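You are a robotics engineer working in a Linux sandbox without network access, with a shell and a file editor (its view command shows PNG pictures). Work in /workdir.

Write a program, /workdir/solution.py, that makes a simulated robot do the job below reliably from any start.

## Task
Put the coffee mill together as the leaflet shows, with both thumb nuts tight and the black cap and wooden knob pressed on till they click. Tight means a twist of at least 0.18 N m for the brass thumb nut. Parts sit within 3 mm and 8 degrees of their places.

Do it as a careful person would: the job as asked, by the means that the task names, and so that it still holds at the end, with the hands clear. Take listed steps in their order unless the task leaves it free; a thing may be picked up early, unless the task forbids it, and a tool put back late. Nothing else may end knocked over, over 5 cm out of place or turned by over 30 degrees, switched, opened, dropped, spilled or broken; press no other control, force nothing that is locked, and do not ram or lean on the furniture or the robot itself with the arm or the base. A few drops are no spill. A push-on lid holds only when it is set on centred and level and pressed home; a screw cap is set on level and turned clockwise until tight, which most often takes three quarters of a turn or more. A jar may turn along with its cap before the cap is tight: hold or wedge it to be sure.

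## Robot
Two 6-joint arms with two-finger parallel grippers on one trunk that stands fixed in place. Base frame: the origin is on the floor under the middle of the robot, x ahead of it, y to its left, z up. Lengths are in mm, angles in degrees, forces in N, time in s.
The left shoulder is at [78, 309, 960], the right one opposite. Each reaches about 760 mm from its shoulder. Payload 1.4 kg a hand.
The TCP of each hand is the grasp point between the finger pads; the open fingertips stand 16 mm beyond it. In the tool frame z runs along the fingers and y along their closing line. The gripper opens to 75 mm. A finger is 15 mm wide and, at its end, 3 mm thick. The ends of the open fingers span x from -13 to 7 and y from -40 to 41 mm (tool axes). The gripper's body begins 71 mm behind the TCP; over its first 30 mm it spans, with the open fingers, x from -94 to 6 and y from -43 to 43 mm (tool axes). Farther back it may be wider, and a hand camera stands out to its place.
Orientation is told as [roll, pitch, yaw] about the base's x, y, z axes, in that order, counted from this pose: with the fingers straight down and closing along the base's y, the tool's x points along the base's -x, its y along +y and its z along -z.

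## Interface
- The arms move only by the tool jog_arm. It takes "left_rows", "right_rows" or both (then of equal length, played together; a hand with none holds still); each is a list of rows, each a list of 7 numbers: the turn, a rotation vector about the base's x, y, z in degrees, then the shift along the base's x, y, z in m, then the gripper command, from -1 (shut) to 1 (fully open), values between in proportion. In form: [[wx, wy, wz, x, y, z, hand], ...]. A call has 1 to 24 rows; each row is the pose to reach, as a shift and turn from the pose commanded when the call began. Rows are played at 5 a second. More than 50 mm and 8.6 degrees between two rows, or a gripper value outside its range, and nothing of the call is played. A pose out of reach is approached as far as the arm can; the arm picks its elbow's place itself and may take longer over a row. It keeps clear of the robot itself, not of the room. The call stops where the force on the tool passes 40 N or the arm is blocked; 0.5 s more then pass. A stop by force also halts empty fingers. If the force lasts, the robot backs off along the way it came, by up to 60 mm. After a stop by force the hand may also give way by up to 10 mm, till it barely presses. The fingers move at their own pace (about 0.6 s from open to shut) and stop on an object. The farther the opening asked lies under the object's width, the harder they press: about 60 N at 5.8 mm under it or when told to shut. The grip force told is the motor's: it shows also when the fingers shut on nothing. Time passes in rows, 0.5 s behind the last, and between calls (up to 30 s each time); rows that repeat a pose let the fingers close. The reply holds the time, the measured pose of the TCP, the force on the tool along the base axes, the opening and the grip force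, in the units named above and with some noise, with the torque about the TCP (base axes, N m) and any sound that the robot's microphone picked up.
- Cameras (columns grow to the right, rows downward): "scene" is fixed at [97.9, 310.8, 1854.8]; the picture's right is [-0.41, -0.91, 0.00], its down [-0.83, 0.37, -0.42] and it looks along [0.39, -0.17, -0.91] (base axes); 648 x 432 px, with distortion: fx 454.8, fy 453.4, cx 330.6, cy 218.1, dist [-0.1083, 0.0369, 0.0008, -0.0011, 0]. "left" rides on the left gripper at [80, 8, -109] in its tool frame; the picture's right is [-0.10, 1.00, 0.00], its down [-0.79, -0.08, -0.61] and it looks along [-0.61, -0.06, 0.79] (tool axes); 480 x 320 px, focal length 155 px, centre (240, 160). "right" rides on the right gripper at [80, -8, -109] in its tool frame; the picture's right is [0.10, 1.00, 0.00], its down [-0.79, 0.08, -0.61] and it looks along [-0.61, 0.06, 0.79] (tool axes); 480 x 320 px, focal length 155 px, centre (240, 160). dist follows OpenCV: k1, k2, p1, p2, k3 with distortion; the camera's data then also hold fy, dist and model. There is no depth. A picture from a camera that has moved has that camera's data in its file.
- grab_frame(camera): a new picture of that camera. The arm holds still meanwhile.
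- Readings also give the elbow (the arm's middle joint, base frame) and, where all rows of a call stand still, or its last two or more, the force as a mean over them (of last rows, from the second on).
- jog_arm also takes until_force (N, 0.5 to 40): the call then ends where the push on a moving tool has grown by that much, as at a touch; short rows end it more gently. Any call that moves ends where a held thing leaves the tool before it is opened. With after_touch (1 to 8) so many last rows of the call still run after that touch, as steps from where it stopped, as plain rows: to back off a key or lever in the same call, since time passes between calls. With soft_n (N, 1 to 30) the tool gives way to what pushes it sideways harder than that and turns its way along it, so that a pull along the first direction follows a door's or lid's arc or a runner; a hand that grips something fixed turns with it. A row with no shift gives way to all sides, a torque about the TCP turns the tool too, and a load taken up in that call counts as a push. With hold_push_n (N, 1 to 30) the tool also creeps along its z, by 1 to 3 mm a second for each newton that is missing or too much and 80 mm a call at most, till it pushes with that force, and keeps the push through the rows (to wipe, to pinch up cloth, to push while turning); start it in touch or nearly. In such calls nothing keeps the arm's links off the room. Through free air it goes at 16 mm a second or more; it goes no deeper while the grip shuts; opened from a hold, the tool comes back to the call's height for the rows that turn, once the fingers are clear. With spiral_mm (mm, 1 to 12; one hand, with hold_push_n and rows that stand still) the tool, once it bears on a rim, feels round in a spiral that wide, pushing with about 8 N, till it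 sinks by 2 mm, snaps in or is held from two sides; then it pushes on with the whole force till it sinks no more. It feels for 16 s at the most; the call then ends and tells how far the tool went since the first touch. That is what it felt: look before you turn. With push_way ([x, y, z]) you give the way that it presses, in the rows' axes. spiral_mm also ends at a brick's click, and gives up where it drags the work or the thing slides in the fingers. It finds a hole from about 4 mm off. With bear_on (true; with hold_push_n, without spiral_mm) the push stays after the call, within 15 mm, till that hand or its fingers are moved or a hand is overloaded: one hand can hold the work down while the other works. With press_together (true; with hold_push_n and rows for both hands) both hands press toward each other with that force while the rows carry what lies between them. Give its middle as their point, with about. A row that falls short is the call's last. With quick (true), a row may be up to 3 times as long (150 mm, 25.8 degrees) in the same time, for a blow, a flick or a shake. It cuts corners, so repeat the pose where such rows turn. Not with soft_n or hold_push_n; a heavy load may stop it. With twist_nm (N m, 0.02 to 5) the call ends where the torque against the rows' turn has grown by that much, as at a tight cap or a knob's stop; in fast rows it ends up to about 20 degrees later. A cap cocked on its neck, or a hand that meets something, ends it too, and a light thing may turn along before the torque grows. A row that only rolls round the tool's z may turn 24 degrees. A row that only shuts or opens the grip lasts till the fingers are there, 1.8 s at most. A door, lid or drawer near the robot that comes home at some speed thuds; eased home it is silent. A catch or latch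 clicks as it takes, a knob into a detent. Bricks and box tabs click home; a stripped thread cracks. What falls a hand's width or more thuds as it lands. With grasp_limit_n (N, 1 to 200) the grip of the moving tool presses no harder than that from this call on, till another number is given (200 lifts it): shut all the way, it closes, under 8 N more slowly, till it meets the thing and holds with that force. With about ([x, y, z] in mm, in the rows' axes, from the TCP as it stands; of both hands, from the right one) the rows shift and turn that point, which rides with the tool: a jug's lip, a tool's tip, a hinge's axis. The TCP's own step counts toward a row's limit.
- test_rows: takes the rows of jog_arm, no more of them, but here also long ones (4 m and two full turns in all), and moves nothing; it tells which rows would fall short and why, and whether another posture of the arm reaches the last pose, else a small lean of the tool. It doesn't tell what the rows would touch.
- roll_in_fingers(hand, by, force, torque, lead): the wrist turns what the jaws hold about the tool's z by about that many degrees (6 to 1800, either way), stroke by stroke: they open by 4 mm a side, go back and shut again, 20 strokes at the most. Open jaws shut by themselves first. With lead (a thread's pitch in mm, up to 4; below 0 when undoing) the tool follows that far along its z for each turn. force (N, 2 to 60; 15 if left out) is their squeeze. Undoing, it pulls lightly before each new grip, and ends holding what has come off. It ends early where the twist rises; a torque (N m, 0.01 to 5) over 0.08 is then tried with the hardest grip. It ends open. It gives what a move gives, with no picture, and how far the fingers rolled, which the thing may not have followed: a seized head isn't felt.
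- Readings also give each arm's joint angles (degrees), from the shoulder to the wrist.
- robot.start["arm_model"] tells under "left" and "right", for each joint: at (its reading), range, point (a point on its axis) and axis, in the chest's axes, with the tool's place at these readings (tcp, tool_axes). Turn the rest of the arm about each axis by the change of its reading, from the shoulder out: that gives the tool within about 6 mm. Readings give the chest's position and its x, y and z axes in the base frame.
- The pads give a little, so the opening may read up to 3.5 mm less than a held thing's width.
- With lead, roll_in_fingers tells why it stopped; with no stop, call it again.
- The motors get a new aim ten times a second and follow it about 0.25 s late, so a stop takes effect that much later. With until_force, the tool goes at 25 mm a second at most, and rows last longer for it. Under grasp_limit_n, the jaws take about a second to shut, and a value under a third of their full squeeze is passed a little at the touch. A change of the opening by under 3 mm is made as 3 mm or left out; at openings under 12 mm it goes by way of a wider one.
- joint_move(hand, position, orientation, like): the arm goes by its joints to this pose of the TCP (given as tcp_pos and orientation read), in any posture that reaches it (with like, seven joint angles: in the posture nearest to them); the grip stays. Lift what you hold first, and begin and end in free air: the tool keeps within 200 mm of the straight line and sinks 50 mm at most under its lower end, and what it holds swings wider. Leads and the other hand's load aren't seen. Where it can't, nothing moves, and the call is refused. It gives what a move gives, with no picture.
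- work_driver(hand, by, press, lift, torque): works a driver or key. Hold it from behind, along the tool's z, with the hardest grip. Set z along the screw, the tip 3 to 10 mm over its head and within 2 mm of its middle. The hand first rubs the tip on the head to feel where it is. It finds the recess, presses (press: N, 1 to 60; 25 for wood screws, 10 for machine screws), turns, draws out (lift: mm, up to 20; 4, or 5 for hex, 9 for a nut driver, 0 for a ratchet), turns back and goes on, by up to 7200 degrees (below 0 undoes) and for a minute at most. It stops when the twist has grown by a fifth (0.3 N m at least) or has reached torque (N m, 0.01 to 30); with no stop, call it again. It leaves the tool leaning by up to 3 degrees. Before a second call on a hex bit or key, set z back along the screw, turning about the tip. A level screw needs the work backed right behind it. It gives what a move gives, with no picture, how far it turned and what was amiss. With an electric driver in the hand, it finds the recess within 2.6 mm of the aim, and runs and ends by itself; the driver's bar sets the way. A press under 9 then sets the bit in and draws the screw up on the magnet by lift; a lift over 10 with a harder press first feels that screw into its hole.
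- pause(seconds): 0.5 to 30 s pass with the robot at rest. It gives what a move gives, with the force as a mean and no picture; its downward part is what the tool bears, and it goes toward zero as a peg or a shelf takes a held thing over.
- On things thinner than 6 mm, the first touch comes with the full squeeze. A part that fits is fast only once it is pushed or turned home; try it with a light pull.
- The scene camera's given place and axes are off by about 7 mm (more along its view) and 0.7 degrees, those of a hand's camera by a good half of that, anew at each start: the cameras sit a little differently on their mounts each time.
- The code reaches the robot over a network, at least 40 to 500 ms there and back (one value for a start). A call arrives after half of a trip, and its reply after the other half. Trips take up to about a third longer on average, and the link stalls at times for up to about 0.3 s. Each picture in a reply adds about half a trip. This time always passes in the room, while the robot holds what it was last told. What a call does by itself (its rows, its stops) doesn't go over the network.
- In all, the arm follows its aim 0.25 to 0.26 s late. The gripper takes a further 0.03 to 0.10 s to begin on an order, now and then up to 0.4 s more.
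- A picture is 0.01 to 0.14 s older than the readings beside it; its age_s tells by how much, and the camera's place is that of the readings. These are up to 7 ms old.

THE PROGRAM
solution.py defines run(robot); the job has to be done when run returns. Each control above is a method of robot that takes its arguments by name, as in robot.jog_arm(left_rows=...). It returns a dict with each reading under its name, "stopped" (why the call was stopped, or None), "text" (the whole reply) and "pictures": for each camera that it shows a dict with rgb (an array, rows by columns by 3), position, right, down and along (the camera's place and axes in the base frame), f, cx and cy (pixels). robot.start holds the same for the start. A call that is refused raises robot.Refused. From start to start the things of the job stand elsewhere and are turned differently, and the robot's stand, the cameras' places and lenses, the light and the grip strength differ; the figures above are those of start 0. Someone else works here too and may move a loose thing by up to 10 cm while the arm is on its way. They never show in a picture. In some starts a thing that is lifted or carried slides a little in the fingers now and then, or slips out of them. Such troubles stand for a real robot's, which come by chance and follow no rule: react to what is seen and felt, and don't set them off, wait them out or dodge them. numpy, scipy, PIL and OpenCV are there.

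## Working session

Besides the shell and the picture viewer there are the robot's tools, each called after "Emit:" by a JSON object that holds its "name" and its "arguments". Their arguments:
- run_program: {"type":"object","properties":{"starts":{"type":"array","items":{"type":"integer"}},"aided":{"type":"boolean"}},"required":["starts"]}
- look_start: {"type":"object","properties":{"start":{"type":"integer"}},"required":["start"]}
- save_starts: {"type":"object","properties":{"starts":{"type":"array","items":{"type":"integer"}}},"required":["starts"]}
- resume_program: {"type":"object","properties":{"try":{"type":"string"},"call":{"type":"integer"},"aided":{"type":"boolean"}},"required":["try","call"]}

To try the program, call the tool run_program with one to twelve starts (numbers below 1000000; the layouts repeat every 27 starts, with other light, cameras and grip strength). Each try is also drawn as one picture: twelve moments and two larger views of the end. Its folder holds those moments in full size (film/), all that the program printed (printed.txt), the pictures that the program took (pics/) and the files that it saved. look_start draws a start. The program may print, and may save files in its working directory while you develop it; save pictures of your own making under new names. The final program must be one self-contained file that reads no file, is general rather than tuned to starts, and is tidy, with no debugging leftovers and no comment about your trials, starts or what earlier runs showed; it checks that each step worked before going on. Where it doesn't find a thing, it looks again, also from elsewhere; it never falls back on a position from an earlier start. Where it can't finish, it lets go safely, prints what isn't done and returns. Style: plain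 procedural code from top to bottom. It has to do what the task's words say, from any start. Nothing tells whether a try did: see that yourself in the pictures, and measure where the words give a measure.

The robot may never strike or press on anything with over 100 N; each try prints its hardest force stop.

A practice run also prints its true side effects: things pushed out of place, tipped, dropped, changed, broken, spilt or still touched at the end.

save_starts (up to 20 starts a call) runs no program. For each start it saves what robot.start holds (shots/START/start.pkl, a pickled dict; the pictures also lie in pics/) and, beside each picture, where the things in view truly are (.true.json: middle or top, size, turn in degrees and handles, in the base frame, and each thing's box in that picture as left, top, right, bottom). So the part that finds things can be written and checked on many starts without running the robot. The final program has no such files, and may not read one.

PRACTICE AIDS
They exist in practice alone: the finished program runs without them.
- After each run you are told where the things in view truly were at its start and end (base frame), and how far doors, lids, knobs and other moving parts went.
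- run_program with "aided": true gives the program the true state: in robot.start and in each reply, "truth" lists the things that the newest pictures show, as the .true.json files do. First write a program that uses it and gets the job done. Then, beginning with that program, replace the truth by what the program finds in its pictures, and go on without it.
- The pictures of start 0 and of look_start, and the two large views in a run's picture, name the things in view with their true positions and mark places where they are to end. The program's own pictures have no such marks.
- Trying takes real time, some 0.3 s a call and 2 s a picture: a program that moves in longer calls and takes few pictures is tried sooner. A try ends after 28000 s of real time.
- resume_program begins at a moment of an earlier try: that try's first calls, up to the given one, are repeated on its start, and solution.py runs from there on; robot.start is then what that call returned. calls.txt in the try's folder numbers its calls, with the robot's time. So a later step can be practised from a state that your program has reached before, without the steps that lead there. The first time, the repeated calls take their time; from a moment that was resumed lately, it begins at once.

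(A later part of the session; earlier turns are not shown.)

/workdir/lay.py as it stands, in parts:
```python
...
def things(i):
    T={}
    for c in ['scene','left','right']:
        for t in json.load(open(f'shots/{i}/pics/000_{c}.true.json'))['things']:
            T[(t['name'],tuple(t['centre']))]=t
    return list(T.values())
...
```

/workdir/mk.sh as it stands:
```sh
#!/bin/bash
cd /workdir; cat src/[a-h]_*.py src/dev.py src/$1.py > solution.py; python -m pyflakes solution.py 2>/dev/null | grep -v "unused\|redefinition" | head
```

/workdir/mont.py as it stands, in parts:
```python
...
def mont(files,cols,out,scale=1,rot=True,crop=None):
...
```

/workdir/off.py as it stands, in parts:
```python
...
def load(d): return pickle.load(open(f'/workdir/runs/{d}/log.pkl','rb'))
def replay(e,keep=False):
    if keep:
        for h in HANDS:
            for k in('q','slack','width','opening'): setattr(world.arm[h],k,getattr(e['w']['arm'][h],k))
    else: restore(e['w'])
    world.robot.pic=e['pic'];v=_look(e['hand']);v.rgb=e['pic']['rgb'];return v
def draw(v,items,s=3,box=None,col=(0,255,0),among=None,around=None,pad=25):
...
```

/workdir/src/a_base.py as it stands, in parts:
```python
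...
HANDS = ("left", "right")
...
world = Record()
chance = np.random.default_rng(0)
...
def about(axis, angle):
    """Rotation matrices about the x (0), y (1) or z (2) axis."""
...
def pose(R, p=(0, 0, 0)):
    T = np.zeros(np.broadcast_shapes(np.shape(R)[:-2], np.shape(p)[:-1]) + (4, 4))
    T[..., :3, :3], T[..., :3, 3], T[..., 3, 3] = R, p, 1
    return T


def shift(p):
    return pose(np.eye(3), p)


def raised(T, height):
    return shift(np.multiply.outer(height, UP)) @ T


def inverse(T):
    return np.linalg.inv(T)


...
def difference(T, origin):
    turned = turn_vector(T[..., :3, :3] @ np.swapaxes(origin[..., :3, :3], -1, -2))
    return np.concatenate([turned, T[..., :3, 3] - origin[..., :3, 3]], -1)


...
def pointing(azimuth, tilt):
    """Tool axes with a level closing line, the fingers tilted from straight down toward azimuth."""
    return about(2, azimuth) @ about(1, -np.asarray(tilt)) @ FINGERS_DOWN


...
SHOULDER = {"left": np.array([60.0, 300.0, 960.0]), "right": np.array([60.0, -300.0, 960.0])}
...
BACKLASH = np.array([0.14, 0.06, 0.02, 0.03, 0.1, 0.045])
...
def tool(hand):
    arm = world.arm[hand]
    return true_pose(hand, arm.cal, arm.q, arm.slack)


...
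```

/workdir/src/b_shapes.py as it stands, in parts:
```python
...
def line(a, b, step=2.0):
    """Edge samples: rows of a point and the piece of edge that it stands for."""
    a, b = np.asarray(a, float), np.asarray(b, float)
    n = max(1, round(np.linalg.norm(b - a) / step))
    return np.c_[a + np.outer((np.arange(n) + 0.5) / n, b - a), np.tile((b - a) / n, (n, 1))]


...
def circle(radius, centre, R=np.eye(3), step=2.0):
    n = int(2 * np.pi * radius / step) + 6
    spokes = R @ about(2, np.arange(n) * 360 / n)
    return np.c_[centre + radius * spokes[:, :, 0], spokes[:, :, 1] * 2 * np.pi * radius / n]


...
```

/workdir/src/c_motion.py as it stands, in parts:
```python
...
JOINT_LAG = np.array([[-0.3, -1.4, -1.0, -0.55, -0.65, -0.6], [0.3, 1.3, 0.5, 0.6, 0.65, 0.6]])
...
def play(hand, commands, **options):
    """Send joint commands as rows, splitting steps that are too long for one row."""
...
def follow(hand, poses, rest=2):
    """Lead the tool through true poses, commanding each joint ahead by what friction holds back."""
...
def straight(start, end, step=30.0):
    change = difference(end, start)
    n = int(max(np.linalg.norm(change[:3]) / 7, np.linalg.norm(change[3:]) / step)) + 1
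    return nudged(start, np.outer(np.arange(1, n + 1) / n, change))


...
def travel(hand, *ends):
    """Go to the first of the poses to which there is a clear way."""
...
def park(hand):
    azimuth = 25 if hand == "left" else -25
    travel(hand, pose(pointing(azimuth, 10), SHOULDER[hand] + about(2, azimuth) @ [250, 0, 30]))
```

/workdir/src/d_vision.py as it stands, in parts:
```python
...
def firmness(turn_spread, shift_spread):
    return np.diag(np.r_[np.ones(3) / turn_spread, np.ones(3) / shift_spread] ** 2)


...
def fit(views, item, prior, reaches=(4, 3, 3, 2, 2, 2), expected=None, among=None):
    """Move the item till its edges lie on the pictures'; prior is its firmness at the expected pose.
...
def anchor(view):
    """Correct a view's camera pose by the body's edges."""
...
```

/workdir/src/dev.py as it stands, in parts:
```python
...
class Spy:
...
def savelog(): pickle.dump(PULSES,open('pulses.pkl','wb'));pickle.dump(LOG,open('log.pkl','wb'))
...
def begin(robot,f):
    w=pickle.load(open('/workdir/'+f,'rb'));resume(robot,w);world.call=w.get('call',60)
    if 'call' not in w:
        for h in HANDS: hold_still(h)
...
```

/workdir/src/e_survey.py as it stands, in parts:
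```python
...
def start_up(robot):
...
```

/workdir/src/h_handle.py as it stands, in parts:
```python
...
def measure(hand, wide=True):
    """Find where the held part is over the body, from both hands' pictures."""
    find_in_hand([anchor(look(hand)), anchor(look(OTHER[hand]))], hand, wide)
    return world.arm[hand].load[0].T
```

View /workdir/v/a.png

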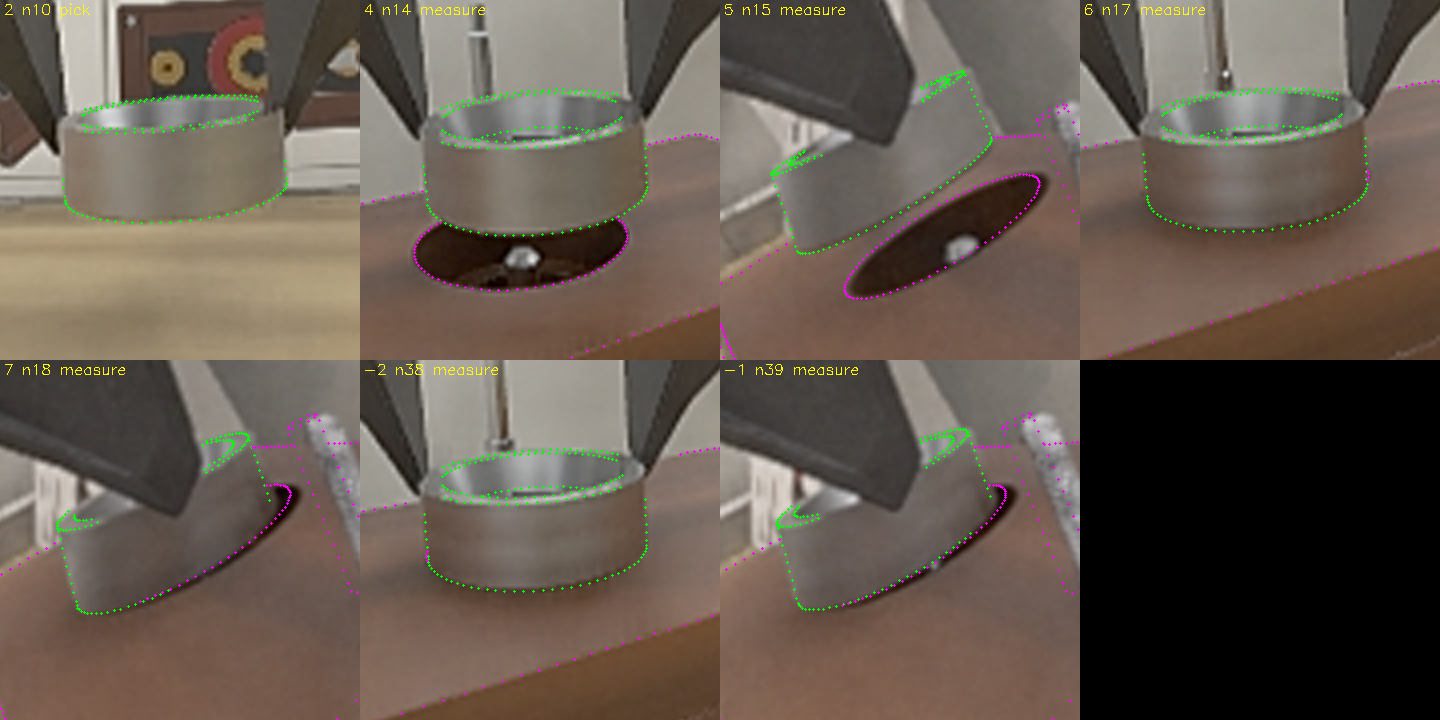

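```bash
cd /workdir && cat > t3.py <<'E'
exec(open('off.py').read())
L=load('019_start0');ims=[]
for k in (4,5):
    v=replay(L[k]);T0=v.T;b=world.things['body']
    for j in range(3):
        anchor(v);s=Record(**vars(b));fit([v],s,firmness(1e-3,1e-3));print(difference(v.T,T0),s.score)
    fit([v],s,firmness(5,30),(6,5,4,3,2,2));print(difference(b.T@inverse(s.T)@v.T,T0),s.score)
    ims.append(draw(v,[b,s],3,box=(60,0,420,170)))
mont(ims,1,'v/a.png')
E
python t3.py
```

```text
[-0.02  0.08 -0.29  0.6  -0.54 -0.16] 0.6549401665883867
[-0.03  0.08 -0.31  0.64 -0.48 -0.18] 0.6550842122458326
[-0.03  0.08 -0.32  0.65 -0.47 -0.19] 0.6545812448666259
[-0.03  0.08 -0.32  0.65 -0.46 -0.19] 0.6542917200629974
[ 0.29  0.41  0.07 -1.24 -1.81  0.64] 0.352820330716763
[ 0.38  0.53  0.05 -1.27 -2.02  0.7 ] 0.3580512974753136
[ 0.41  0.58  0.05 -1.23 -2.04  0.71] 0.36047428859164815
[ 0.41  0.61  0.04 -1.22 -2.04  0.76] 0.3600187331500248
```

View /workdir/v/a.png

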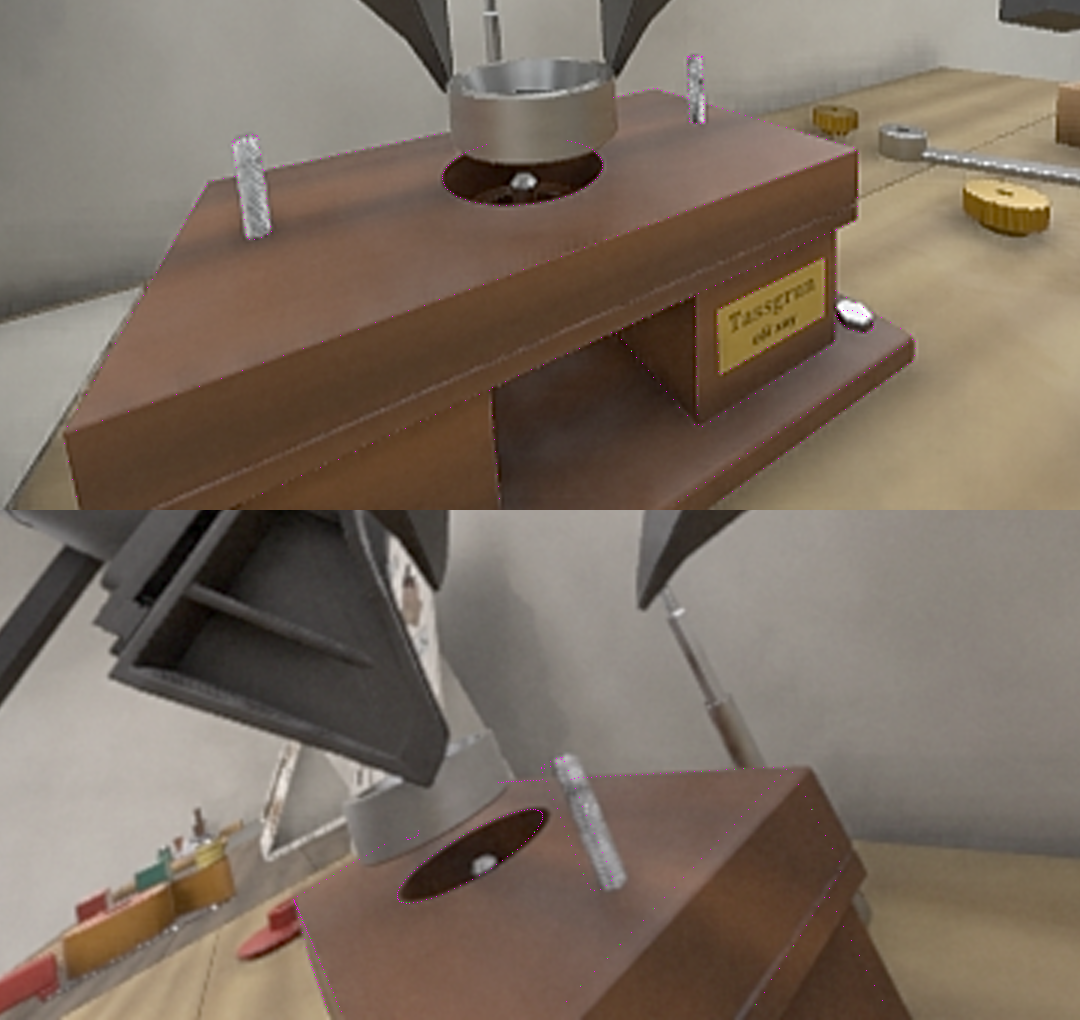

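```bash
cd /workdir && cat > src/ex5.py <<'E'
def run(robot):
    start_up(Spy(robot));D=[]
    for h in HANDS:
      for r,tilt in ((540,35),(380,15)):
        az=-20 if h=='left' else 20
        T=pose(pointing(az,tilt),SHOULDER[h]+about(2,az)@[r,0,-20]);travel(h,T);arm=world.arm[h];q0=arm.q
        for n in range(50):
            q=arm.q;s=np.where(chance.normal(0,.7,6)>q-q0,1,-1)
            a=chance.uniform([.3,1.4,.8,.7,.6,.6],[1.8,3.6,3.2,2.8,2.4,2.4])*s*(chance.uniform(size=6)<.6)
            rest=q+JOINT_LAG.mean(0);sl=arm.slack
            play(h,[rest+a,rest]);D.append(('p',h,r,a,arm.q-q,sl,arm.slack))
        for n in range(10):
            G=raised(T,-25*(n%2==0));follow(h,straight(tool(h),G,(6,12)[n//2%2]));D.append(('f',h,r,n,about(2,-az)@difference(tool(h),G)[3:],arm.command-arm.q))
        park(h)
    pickle.dump(D,open('D.pkl','wb'))
E
./mk.sh ex5
```

```text
(no output)
```

Emit:
{"name": "run_program", "arguments": {"starts": [0,8], "aided": true}}

```text
start 0: the program ran to its end; ended at 368 s after 250 calls; force stops 0; side effects: none; picture: runs/020_start0/film.png
truly, at the start (base frame, mm): grounds drawer middle [523.0, -332.0, 761.0], turned -16.0 degrees; ring burr middle [524.0, 345.0, 749.0], turned 86.0 degrees; burr spindle middle [683.0, 69.0, 806.0], turned -53.0 degrees; bean hopper middle [420.0, -49.0, 763.0], turned -48.0 degrees; brass bush middle [432.0, 346.0, 749.0], turned 161.0 degrees; hopper lid middle [545.0, 497.0, 752.0], turned 77.0 degrees; grind dial middle [452.0, 112.0, 749.0], turned 45.0 degrees; mill crank middle [567.0, -209.0, 755.0], turned -157.0 degrees; brass thumb nut middle [659.0, -200.0, 749.0], turned 104.0 degrees; brass thumb nut middle [539.0, -133.0, 749.0], turned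 80.0 degrees; black spindle cap middle [477.0, 217.0, 750.0], turned -174.0 degrees; wooden crank knob middle [426.0, -208.0, 754.0], turned 67.0 degrees; leaflet middle [679.0, 456.0, 888.0], turned -93.0 degrees
truly, at the end (base frame, mm): grounds drawer middle [523.0, -332.0, 761.0], turned -16.0 degrees; ring burr middle [524.0, 345.0, 749.0], turned 86.0 degrees; burr spindle middle [683.0, 69.0, 806.0], turned -53.0 degrees; bean hopper middle [420.0, -49.0, 763.0], turned -48.0 degrees; brass bush middle [432.0, 346.0, 749.0], turned 161.0 degrees; hopper lid middle [545.0, 497.0, 752.0], turned 77.0 degrees; grind dial middle [452.0, 112.0, 749.0], turned 45.0 degrees; mill crank middle [567.0, -209.0, 755.0], turned -157.0 degrees; brass thumb nut middle [659.0, -200.0, 749.0], turned 104.0 degrees; brass thumb nut middle [539.0, -133.0, 749.0], turned 80.0 degrees; black spindle cap middle [477.0, 217.0, 750.0], turned -174.0 degrees; wooden crank knob middle [426.0, -208.0, 754.0], turned 67.0 degrees; leaflet middle [679.0, 456.0, 888.0], turned -93.0 degrees

start 8: the program ran to its end; ended at 378 s after 250 calls; force stops 0; side effects: none; picture: runs/020_start8/film.png
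truly, at the start (base frame, mm): grounds drawer middle [618.0, -213.0, 761.0], turned 97.0 degrees; ring burr middle [527.0, 169.0, 749.0], turned -17.0 degrees; burr spindle middle [543.0, 248.0, 806.0], turned 87.0 degrees; bean hopper middle [486.0, -338.0, 763.0], turned -178.0 degrees; brass bush middle [500.0, 469.0, 749.0], turned 60.0 degrees; hopper lid middle [420.0, 219.0, 752.0], turned 44.0 degrees; grind dial middle [452.0, 392.0, 749.0], turned -1.0 degrees; mill crank middle [560.0, -465.0, 755.0], turned -3.0 degrees; brass thumb nut middle [493.0, -141.0, 749.0], turned -137.0 degrees; brass thumb nut middle [475.0, -197.0, 749.0], turned -128.0 degrees; black spindle cap middle [527.0, 390.0, 750.0], turned -180.0 degrees; wooden crank knob middle [430.0, -96.0, 754.0], turned -35.0 degrees; leaflet middle [694.0, 367.0, 888.0], turned -97.0 degrees
truly, at the end (base frame, mm): grounds drawer middle [618.0, -213.0, 761.0], turned 97.0 degrees; ring burr middle [527.0, 169.0, 749.0], turned -17.0 degrees; burr spindle middle [543.0, 248.0, 806.0], turned 87.0 degrees; bean hopper middle [486.0, -338.0, 763.0], turned -178.0 degrees; brass bush middle [500.0, 469.0, 749.0], turned 60.0 degrees; hopper lid middle [420.0, 219.0, 752.0], turned 44.0 degrees; grind dial middle [452.0, 392.0, 749.0], turned -1.0 degrees; mill crank middle [560.0, -465.0, 755.0], turned -3.0 degrees; brass thumb nut middle [493.0, -141.0, 749.0], turned -137.0 degrees; brass thumb nut middle [475.0, -197.0, 749.0], turned -128.0 degrees; black spindle cap middle [527.0, 390.0, 750.0], turned -180.0 degrees; wooden crank knob middle [430.0, -96.0, 754.0], turned -35.0 degrees; leaflet middle [694.0, 367.0, 888.0], turned -97.0 degrees
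```

```bash
cd /workdir && cat > t3.py <<'E'
exec(open('off.py').read())
im=np.full((640,1440,3),255,np.uint8)
cols={(0,'left'):(0,0,255),(0,'right'):(0,160,255),(8,'left'):(255,0,0),(8,'right'):(0,160,0)}
for j in range(6):
    cx,cy=240+480*(j%3),160+320*(j//3)
    for a in range(-3,4): cv2.line(im,(cx+a*60,cy-150),(cx+a*60,cy+150),(220,)*3 if a else (0,0,0))
    for a in range(-3,4): cv2.line(im,(cx-220,cy+a*50),(cx+220,cy+a*50),(220,)*3 if a else (0,0,0))
for s in (0,8):
    D=pickle.load(open(f'runs/020_start{s}/D.pkl','rb'))
    for d in D:
        if d[0]=='p':
            for j in range(6):
                cx,cy=240+480*(j%3),160+320*(j//3)
                m=d[4][j]-BACKLASH[j]*(d[6][j]-d[5][j])
                cv2.circle(im,(int(cx+60*d[3][j]),int(cy-100*m)),2,cols[s,d[1]],-1 if d[2]>500 else 1)
    for h in HANDS:
      for r in (540,380):
        F=np.array([np.r_[d[4],d[5]] for d in D if d[0]=='f' and d[1]==h and d[2]==r])
        print(s,h,r,'down',F[::2].mean(0),F[::2,:3].std(0),'up',F[1::2,:3].mean(0),F[1::2,:3].std(0))
cv2.imwrite('v/a.png',im)
E
python t3.py
```

```text
0 left 540 down [-0.55 -0.74 -2.72  0.13 -0.28  0.34 -0.47  0.1   0.13] [0.47 0.29 0.84] up [ 1.09 -0.56 -1.71] [1.25 0.1  1.76]
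0 left 380 down [ 0.32 -0.47 -0.88  0.15  0.64  0.79 -0.69 -0.2  -0.38] [0.44 0.15 0.92] up [ 0.83 -0.26  0.28] [0.53 0.05 0.67]
0 right 540 down [ 0.12 -0.91 -0.05  0.38  0.51  0.64 -0.65 -0.53  0.1 ] [0.43 0.05 0.97] up [ 0.07 -0.95 -2.09] [0.35 0.03 1.15]
0 right 380 down [ 0.6  -0.31 -2.33  0.25  0.85  0.76 -0.5  -0.55 -0.08] [0.63 0.06 0.32] up [ 0.18 -0.46  0.67] [0.71 0.08 0.45]
8 left 540 down [-0.22  0.86  0.57 -0.07  0.22  0.92 -1.07  0.02 -0.06] [0.41 0.48 2.26] up [ 0.2   0.66 -1.81] [0.89 0.14 2.35]
8 left 380 down [ 0.38  0.03 -1.53  0.09  0.5   0.74 -0.68 -0.01  0.5 ] [0.36 0.22 0.83] up [-0.25 -0.06  0.05] [0.34 0.09 0.53]
8 right 540 down [-0.9   0.38  0.02  0.06  1.48  0.2  -0.48 -0.4   0.04] [0.83 0.14 1.25] up [0.11 0.13 0.46] [0.79 0.06 2.67]
8 right 380 down [ 0.51  0.17 -0.29 -0.07  0.96  0.62 -0.57 -0.05  0.02] [0.31 0.13 0.77] up [0.39 0.24 0.92] [0.57 0.11 0.47]
```

View /workdir/v/a.png

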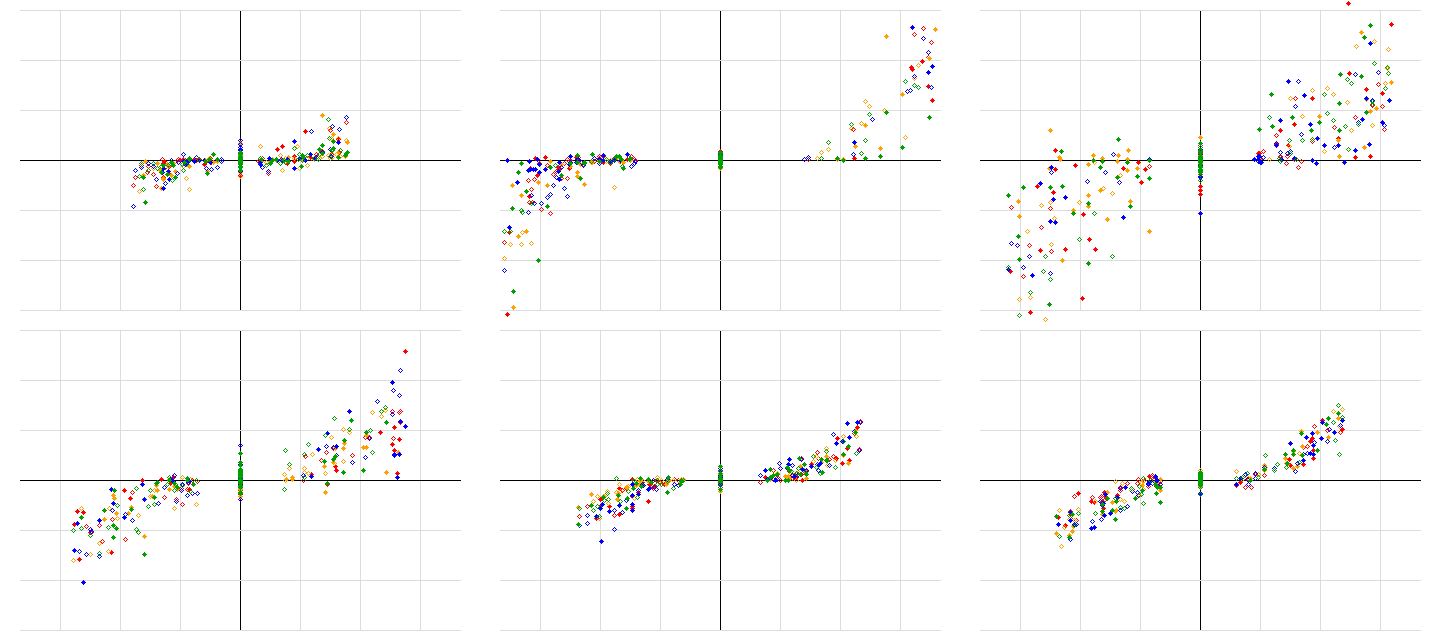

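```bash
cd /workdir && cat > src/ex4.py <<'E'
def run(robot):
    begin(robot,'runs/019_start0/w_above.pkl')
    B=world.things['body'].T;h='left';arm=world.arm[h];G=B@shift([0,0,77])
    try:
        follow(h,[raised(tool(h),5)]*2);print(difference(measure(h,False),G))
        play(h,[arm.q+arm.lag.mean(0)])
        play(h,[arm.command]*3,hold_push_n=6,spiral_mm=7,push_way=[0,0,-1]);print(world.reply['text']);print(world.reply.keys())
        print(difference(measure(h,True),G))
    finally:
        savelog()
E
./mk.sh ex4
```

```text
(no output)
```

Emit:
{"name": "resume_program", "arguments": {"try": "019_start0", "call": 100, "aided": true}}

```text
start 0: the program ran to its end; ended at 231 s after 7 calls; force stops 0; side effects: mill ring is still touched; picture: runs/021_start0/film.png
truly, at the start (base frame, mm): grounds drawer middle [523.0, -332.0, 761.0], turned -16.0 degrees; ring burr middle [524.0, 345.0, 749.0], turned 86.0 degrees; burr spindle middle [683.0, 69.0, 806.0], turned -53.0 degrees; bean hopper middle [420.0, -49.0, 763.0], turned -48.0 degrees; brass bush middle [432.0, 346.0, 749.0], turned 161.0 degrees; hopper lid middle [545.0, 497.0, 752.0], turned 77.0 degrees; grind dial middle [452.0, 112.0, 749.0], turned 45.0 degrees; mill crank middle [567.0, -209.0, 755.0], turned -157.0 degrees; brass thumb nut middle [659.0, -200.0, 749.0], turned 104.0 degrees; brass thumb nut middle [539.0, -133.0, 749.0], turned 80.0 degrees; black spindle cap middle [477.0, 217.0, 750.0], turned -174.0 degrees; wooden crank knob middle [426.0, -208.0, 754.0], turned 67.0 degrees; leaflet middle [679.0, 456.0, 888.0], turned -93.0 degrees
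truly, at the end (base frame, mm): grounds drawer middle [523.0, -332.0, 761.0], turned -16.0 degrees; ring burr middle [582.0, 102.0, 819.0], turned 56.0 degrees; burr spindle middle [683.0, 69.0, 806.0], turned -53.0 degrees; bean hopper middle [420.0, -49.0, 763.0], turned -48.0 degrees; brass bush middle [432.0, 346.0, 749.0], turned 161.0 degrees; hopper lid middle [545.0, 497.0, 752.0], turned 77.0 degrees; mill crank middle [567.0, -209.0, 755.0], turned -157.0 degrees; brass thumb nut middle [539.0, -133.0, 749.0], turned 80.0 degrees; black spindle cap middle [477.0, 217.0, 750.0], turned -174.0 degrees; wooden crank knob middle [426.0, -208.0, 754.0], turned 67.0 degrees; leaflet middle [679.0, 456.0, 888.0], turned -93.0 degrees
   in hand 0.21 0.21 107 [ 0.4   4.46 -0.44  1.52  0.12  0.03] arm [ 0.38  0.53 -1.05]
[  0.23   7.49 -29.73  -9.79   3.6   -5.9 ]
t: 230.1
left_tcp_pos: [576.6, 99.6, 847.0]
left_orientation: [4.3, -53.3, -28.9]
left_wrist_force: [4.4, -2.2, 4.3]
left_mean force: [-3.24, 0.98, 6.03]
left_wrist_torque: [-0.01, 0.06, -0.01]
left_gripper_width: 48.2
left_gripper_force: 60.1
left_joint angles: [21.0, 37.4, 0.0, 101.3, -12.1, 87.9, -4.7]
left_elbow: [228.0, 235.1, 1169.9]
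right_tcp_pos: [608.1, 39.4, 891.4]
right_orientation: [52.7, -54.6, 5.6]
right_wrist_force: [-6.6, -2.6, 0.2]
right_mean force: [-6.5, -2.4, 0.71]
right_wrist_torque: [-0.06, 0.03, -0.04]
right_gripper_width: 59.9
right_gripper_force: 0.1
right_joint angles: [21.9, 56.6, 0.0, 67.1, -7.0, 51.3, 12.0]
right_elbow: [283.0, -210.0, 1105.0]
left joints allow a turn about the tool's z of: [110.0, -120.0]
the left tool went since the first touch: [-1.4, 0.7, -0.7]
chest position: [-0.2, 0.1, 960.0]
chest axes: [[1.0, 0.0, 0.0001], [0.0, 1.0, 0.0], [-0.0001, 0.0, 1.0]]
dict_keys(['stopped', 'text', 't', 'left_tcp_pos', 'left_orientation', 'left_wrist_force', 'left_mean force', 'left_wrist_torque', 'left_gripper_width', 'left_gripper_force', 'left_joint angles', 'left_elbow', 'right_tcp_pos', 'right_orientation', 'right_wrist_force', 'right_mean force', 'right_wrist_torque', 'right_gripper_width', 'right_gripper_force', 'right_joint angles', 'right_elbow', "left joints allow a turn about the tool's z of", 'the left tool went since the first touch', 'chest position', 'chest axes', 'truth', 'pictures'])
   in hand 0.28 0.47 82 [-0.28 -0.61  0.32 -3.87  0.13 -5.05] arm [1.95 0.57 2.11]
[ -0.05  -1.06 -30.24   0.85  -0.01  -7.51]
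```

```bash
cd /workdir && ls && wc -l src/*.py && cat mk.sh && cat src/a_*.py
```

```text
ba.py
dims.py
lay.py
mk.sh
mont.py
off.py
pics
runs
shots
solution.py
src
start0
t1.py
t2.py
t3.py
t4.py
t5.py
t6.py
v
  217 src/a_base.py
  144 src/b_shapes.py
  204 src/c_motion.py
  201 src/d_vision.py
   40 src/dev.py
  176 src/e_survey.py
   29 src/ex1.py
   15 src/ex2.py
    7 src/ex3.py
   10 src/ex4.py
   15 src/ex5.py
  168 src/f_find.py
  112 src/g_plan.py
   82 src/h_handle.py
   59 src/kin0.py
   86 src/vis0.py
 1565 total
#!/bin/bash
cd /workdir; cat src/[a-h]_*.py src/dev.py src/$1.py > solution.py; python -m pyflakes solution.py 2>/dev/null | grep -v "unused\|redefinition" | head
"""Put the coffee mill together in the order of its leaflet.

The arms first calibrate themselves on the mill's fixed body and survey the table. Each part is then
found by fitting its outline to the hand cameras' pictures, lined up over its place under the eyes
of both hands, lowered, and checked. Lengths are in mm, angles in degrees, poses are 4x4 matrices.
"""
from itertools import product
from types import SimpleNamespace as Record

import cv2
import numpy as np
from scipy.optimize import least_squares
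from scipy.spatial.transform import Rotation

HANDS = ("left", "right")
OTHER = {"left": "right", "right": "left"}
TABLE = 740.0
UP = np.array([0.0, 0.0, 1.0])
FINGERS_DOWN = np.diag([-1.0, 1.0, -1.0])

world = Record()
chance = np.random.default_rng(0)


class Trouble(Exception):
    """A step did not work out."""


# ---------------------------------------------------------------- geometry

def unit(v):
    return v / (np.linalg.norm(v, axis=-1, keepdims=True) + 1e-12)


def wrap(angle, period=360.0):
    return (angle + period / 2) % period - period / 2


def heading(v):
    return np.degrees(np.arctan2(v[..., 1], v[..., 0]))


def turn(vector):
    return Rotation.from_rotvec(vector, degrees=True).as_matrix()


def turn_vector(R):
    return Rotation.from_matrix(R).as_rotvec(degrees=True)


def about(axis, angle):
    """Rotation matrices about the x (0), y (1) or z (2) axis."""
    a = np.radians(angle)
    i, j = (axis + 1) % 3, (axis + 2) % 3
    R = np.zeros(np.shape(a) + (3, 3))
    R[..., axis, axis] = 1
    R[..., i, i] = R[..., j, j] = np.cos(a)
    R[..., j, i], R[..., i, j] = np.sin(a), -np.sin(a)
    return R


def pose(R, p=(0, 0, 0)):
    T = np.zeros(np.broadcast_shapes(np.shape(R)[:-2], np.shape(p)[:-1]) + (4, 4))
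    T[..., :3, :3], T[..., :3, 3], T[..., 3, 3] = R, p, 1
    return T


def shift(p):
    return pose(np.eye(3), p)


def raised(T, height):
    return shift(np.multiply.outer(height, UP)) @ T


def inverse(T):
    return np.linalg.inv(T)


def apply(T, points):
    """Points (n, 3) under poses (..., 4, 4) give (..., n, 3); one point gives (..., 3)."""
    points = np.asarray(points, float)
    if points.ndim == 1:
        return T[..., :3, :3] @ points + T[..., :3, 3]
    return points @ np.swapaxes(T[..., :3, :3], -1, -2) + T[..., None, :3, 3]


def nudged(T, step):
    """T turned about its own origin by step[:3] and shifted by step[3:], in base axes."""
    return pose(turn(step[..., :3]) @ T[:3, :3], T[:3, 3] + step[..., 3:])


def difference(T, origin):
    turned = turn_vector(T[..., :3, :3] @ np.swapaxes(origin[..., :3, :3], -1, -2))
    return np.concatenate([turned, T[..., :3, 3] - origin[..., :3, 3]], -1)


def lean(T):
    return np.degrees(np.arccos(np.clip(T[..., 2, 2], -1, 1)))


def pointing(azimuth, tilt):
    """Tool axes with a level closing line, the fingers tilted from straight down toward azimuth."""
    return about(2, azimuth) @ about(1, -np.asarray(tilt)) @ FINGERS_DOWN


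def grid(*axes):
    return np.array(list(product(*axes)), float)


# ---------------------------------------------------------------- arm model

SHOULDER = {"left": np.array([60.0, 300.0, 960.0]), "right": np.array([60.0, -300.0, 960.0])}
LINKS = np.array([264.0, 252.24, 74.0])
SHOULDER_OUT, FOREARM_BEND = 20.0, 13.76
WRIST = np.array([-44.0, 0.0, -166.3])
JOINT_LOW = np.array([-100, -60, 18, -86, -80, -114])
JOINT_HIGH = np.array([100, 110, 168, 86, 80, 114])
JOINT_SIGNS = {"left": [-1, 1, 1, 1, 1, 1], "right": [1, 1, 1, 1, -1, -1]}
SAG = np.array([0.042, 0.07, 0.3, 0.6])
BACKLASH = np.array([0.14, 0.06, 0.02, 0.03, 0.1, 0.045])

# What calibration finds: joint zeros, turn and shift of the shoulder, shift of the tool, turn of the camera.
CAL_MEAN = np.array([-0.15, 0.37, -0.41, 0, 0, 0, 0, -0.5, 0, 0, 0, 0, -1.7, 0, -0.7, 0, 0.1, 0])
CAL_SPREAD = np.array([0.45, 0.35, 0.4, 2.5, 2.5, 2.8, 0.25, 0.3, 0.1, 2, 2, 1, 0.4, 0.4, 0.7, 0.3, 0.3, 0.3])


def link_angles(q):
    return np.radians(np.cumsum(q[..., 1:4], -1) - [0, FOREARM_BEND, 0])


def link_ends(hand, q):
    """Elbow, wrist pitch joint and wrist centre."""
    a, swing = link_angles(q), np.radians(q[..., :1])
    out, up = SHOULDER_OUT + np.cumsum(LINKS * np.sin(a), -1), np.cumsum(LINKS * np.cos(a), -1)
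    return SHOULDER[hand] + np.stack([out * np.cos(swing), out * np.sin(swing), up], -1)


def forward(hand, q):
    """Tool pose for the joints swing, shoulder, elbow, wrist pitch, wrist side and roll."""
    R = about(2, q[..., 0]) @ about(1, q[..., 1:4].sum(-1) - 180) @ about(0, q[..., 4])
    R = R @ about(2, q[..., 5]) @ FINGERS_DOWN
    return pose(R, link_ends(hand, q)[..., 2, :] - R @ WRIST)


def jacobian(hand, q, point=(0, 0, 0)):
    """Turn and shift of a point of the tool per degree of each joint."""
    return 100 * difference(forward(hand, q + 0.01 * np.eye(6)) @ shift(point), forward(hand, q) @ shift(point)).T


def joints(hand, T):
    """Joint angles for tool poses; out of reach the elbow comes out straight."""
    w = apply(T, WRIST) - SHOULDER[hand]
    swing = heading(w)
    R = about(2, -swing) @ T[..., :3, :3] @ FINGERS_DOWN
    pitch = np.arctan2(R[..., 0, 2], R[..., 2, 2])
    side, roll = -np.arcsin(np.clip(R[..., 1, 2], -1, 1)), np.arctan2(R[..., 1, 0], R[..., 1, 1])
    upper, fore, wrist = LINKS
    out = np.hypot(w[..., 0], w[..., 1]) - SHOULDER_OUT + wrist * np.sin(pitch)
    up = w[..., 2] + wrist * np.cos(pitch)
    bend = np.arccos(np.clip((out ** 2 + up ** 2 - upper ** 2 - fore ** 2) / (2 * upper * fore), -1, 1))
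    shoulder = np.arctan2(out, up) - np.arctan2(fore * np.sin(bend), upper + fore * np.cos(bend))
    elbow = bend + np.radians(FOREARM_BEND)
    return np.stack([swing, *np.degrees([shoulder, elbow, pitch + np.pi - shoulder - elbow, side, roll])], -1)


def joint_error(cal, q, slack):
    """How far the links lie from the motors' readings."""
    a, side = link_angles(q), np.radians(q[..., 4])
    wrist = 0.6 * np.sin(a[..., 2]) * (1 + np.cos(side))
    elbow = wrist + 5.5 * np.sin(a[..., 1])
    load = np.stack([elbow + 9 * np.sin(a[..., 0]), elbow, wrist, 0.6 * np.sin(side) * np.cos(a[..., 2])], -1)
    error = cal[:6] - BACKLASH * slack + 0 * q
    error[..., 1:5] += SAG * load
    return error


def shoulder_error(hand, cal):
    return pose(turn(cal[6:9]), cal[9:12] + SHOULDER[hand]) @ shift(-SHOULDER[hand])


def true_pose(hand, cal, q, slack):
    return shoulder_error(hand, cal) @ forward(hand, q + joint_error(cal, q, slack)) @ shift(cal[12:15])


def motor_angles(hand, T, slack=0.0):
    """The readings at which the tool truly stands at T."""
    cal = world.arm[hand].cal
    q = joints(hand, inverse(shoulder_error(hand, cal)) @ T @ shift(-cal[12:15]))
    return q - joint_error(cal, q - cal[:6], slack)


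def joint_room(hand, T):
    """Degrees left to the nearest joint limit; negative where T is out of reach."""
    q = motor_angles(hand, T)
    return np.minimum(q - JOINT_LOW, JOINT_HIGH - q).min(-1)


def tool(hand):
    arm = world.arm[hand]
    return true_pose(hand, arm.cal, arm.q, arm.slack)


def read_pose(reply, hand):
    R = Rotation.from_euler("xyz", reply[hand + "_orientation"], degrees=True).as_matrix()
    return pose(R @ FINGERS_DOWN, reply[hand + "_tcp_pos"])


def read_joints(reply, hand):
    """Joint angles from the pose and the angles read together, which evens out their rounding."""
    T = read_pose(reply, hand)
    q = joints(hand, T)
    told = (np.delete(reply[hand + "_joint angles"], 2) - [0, 0, 0, 0, 90, 0]) * JOINT_SIGNS[hand]
    J = jacobian(hand, q)
    return q + np.linalg.solve(J.T @ J + np.eye(6), told - q)
```

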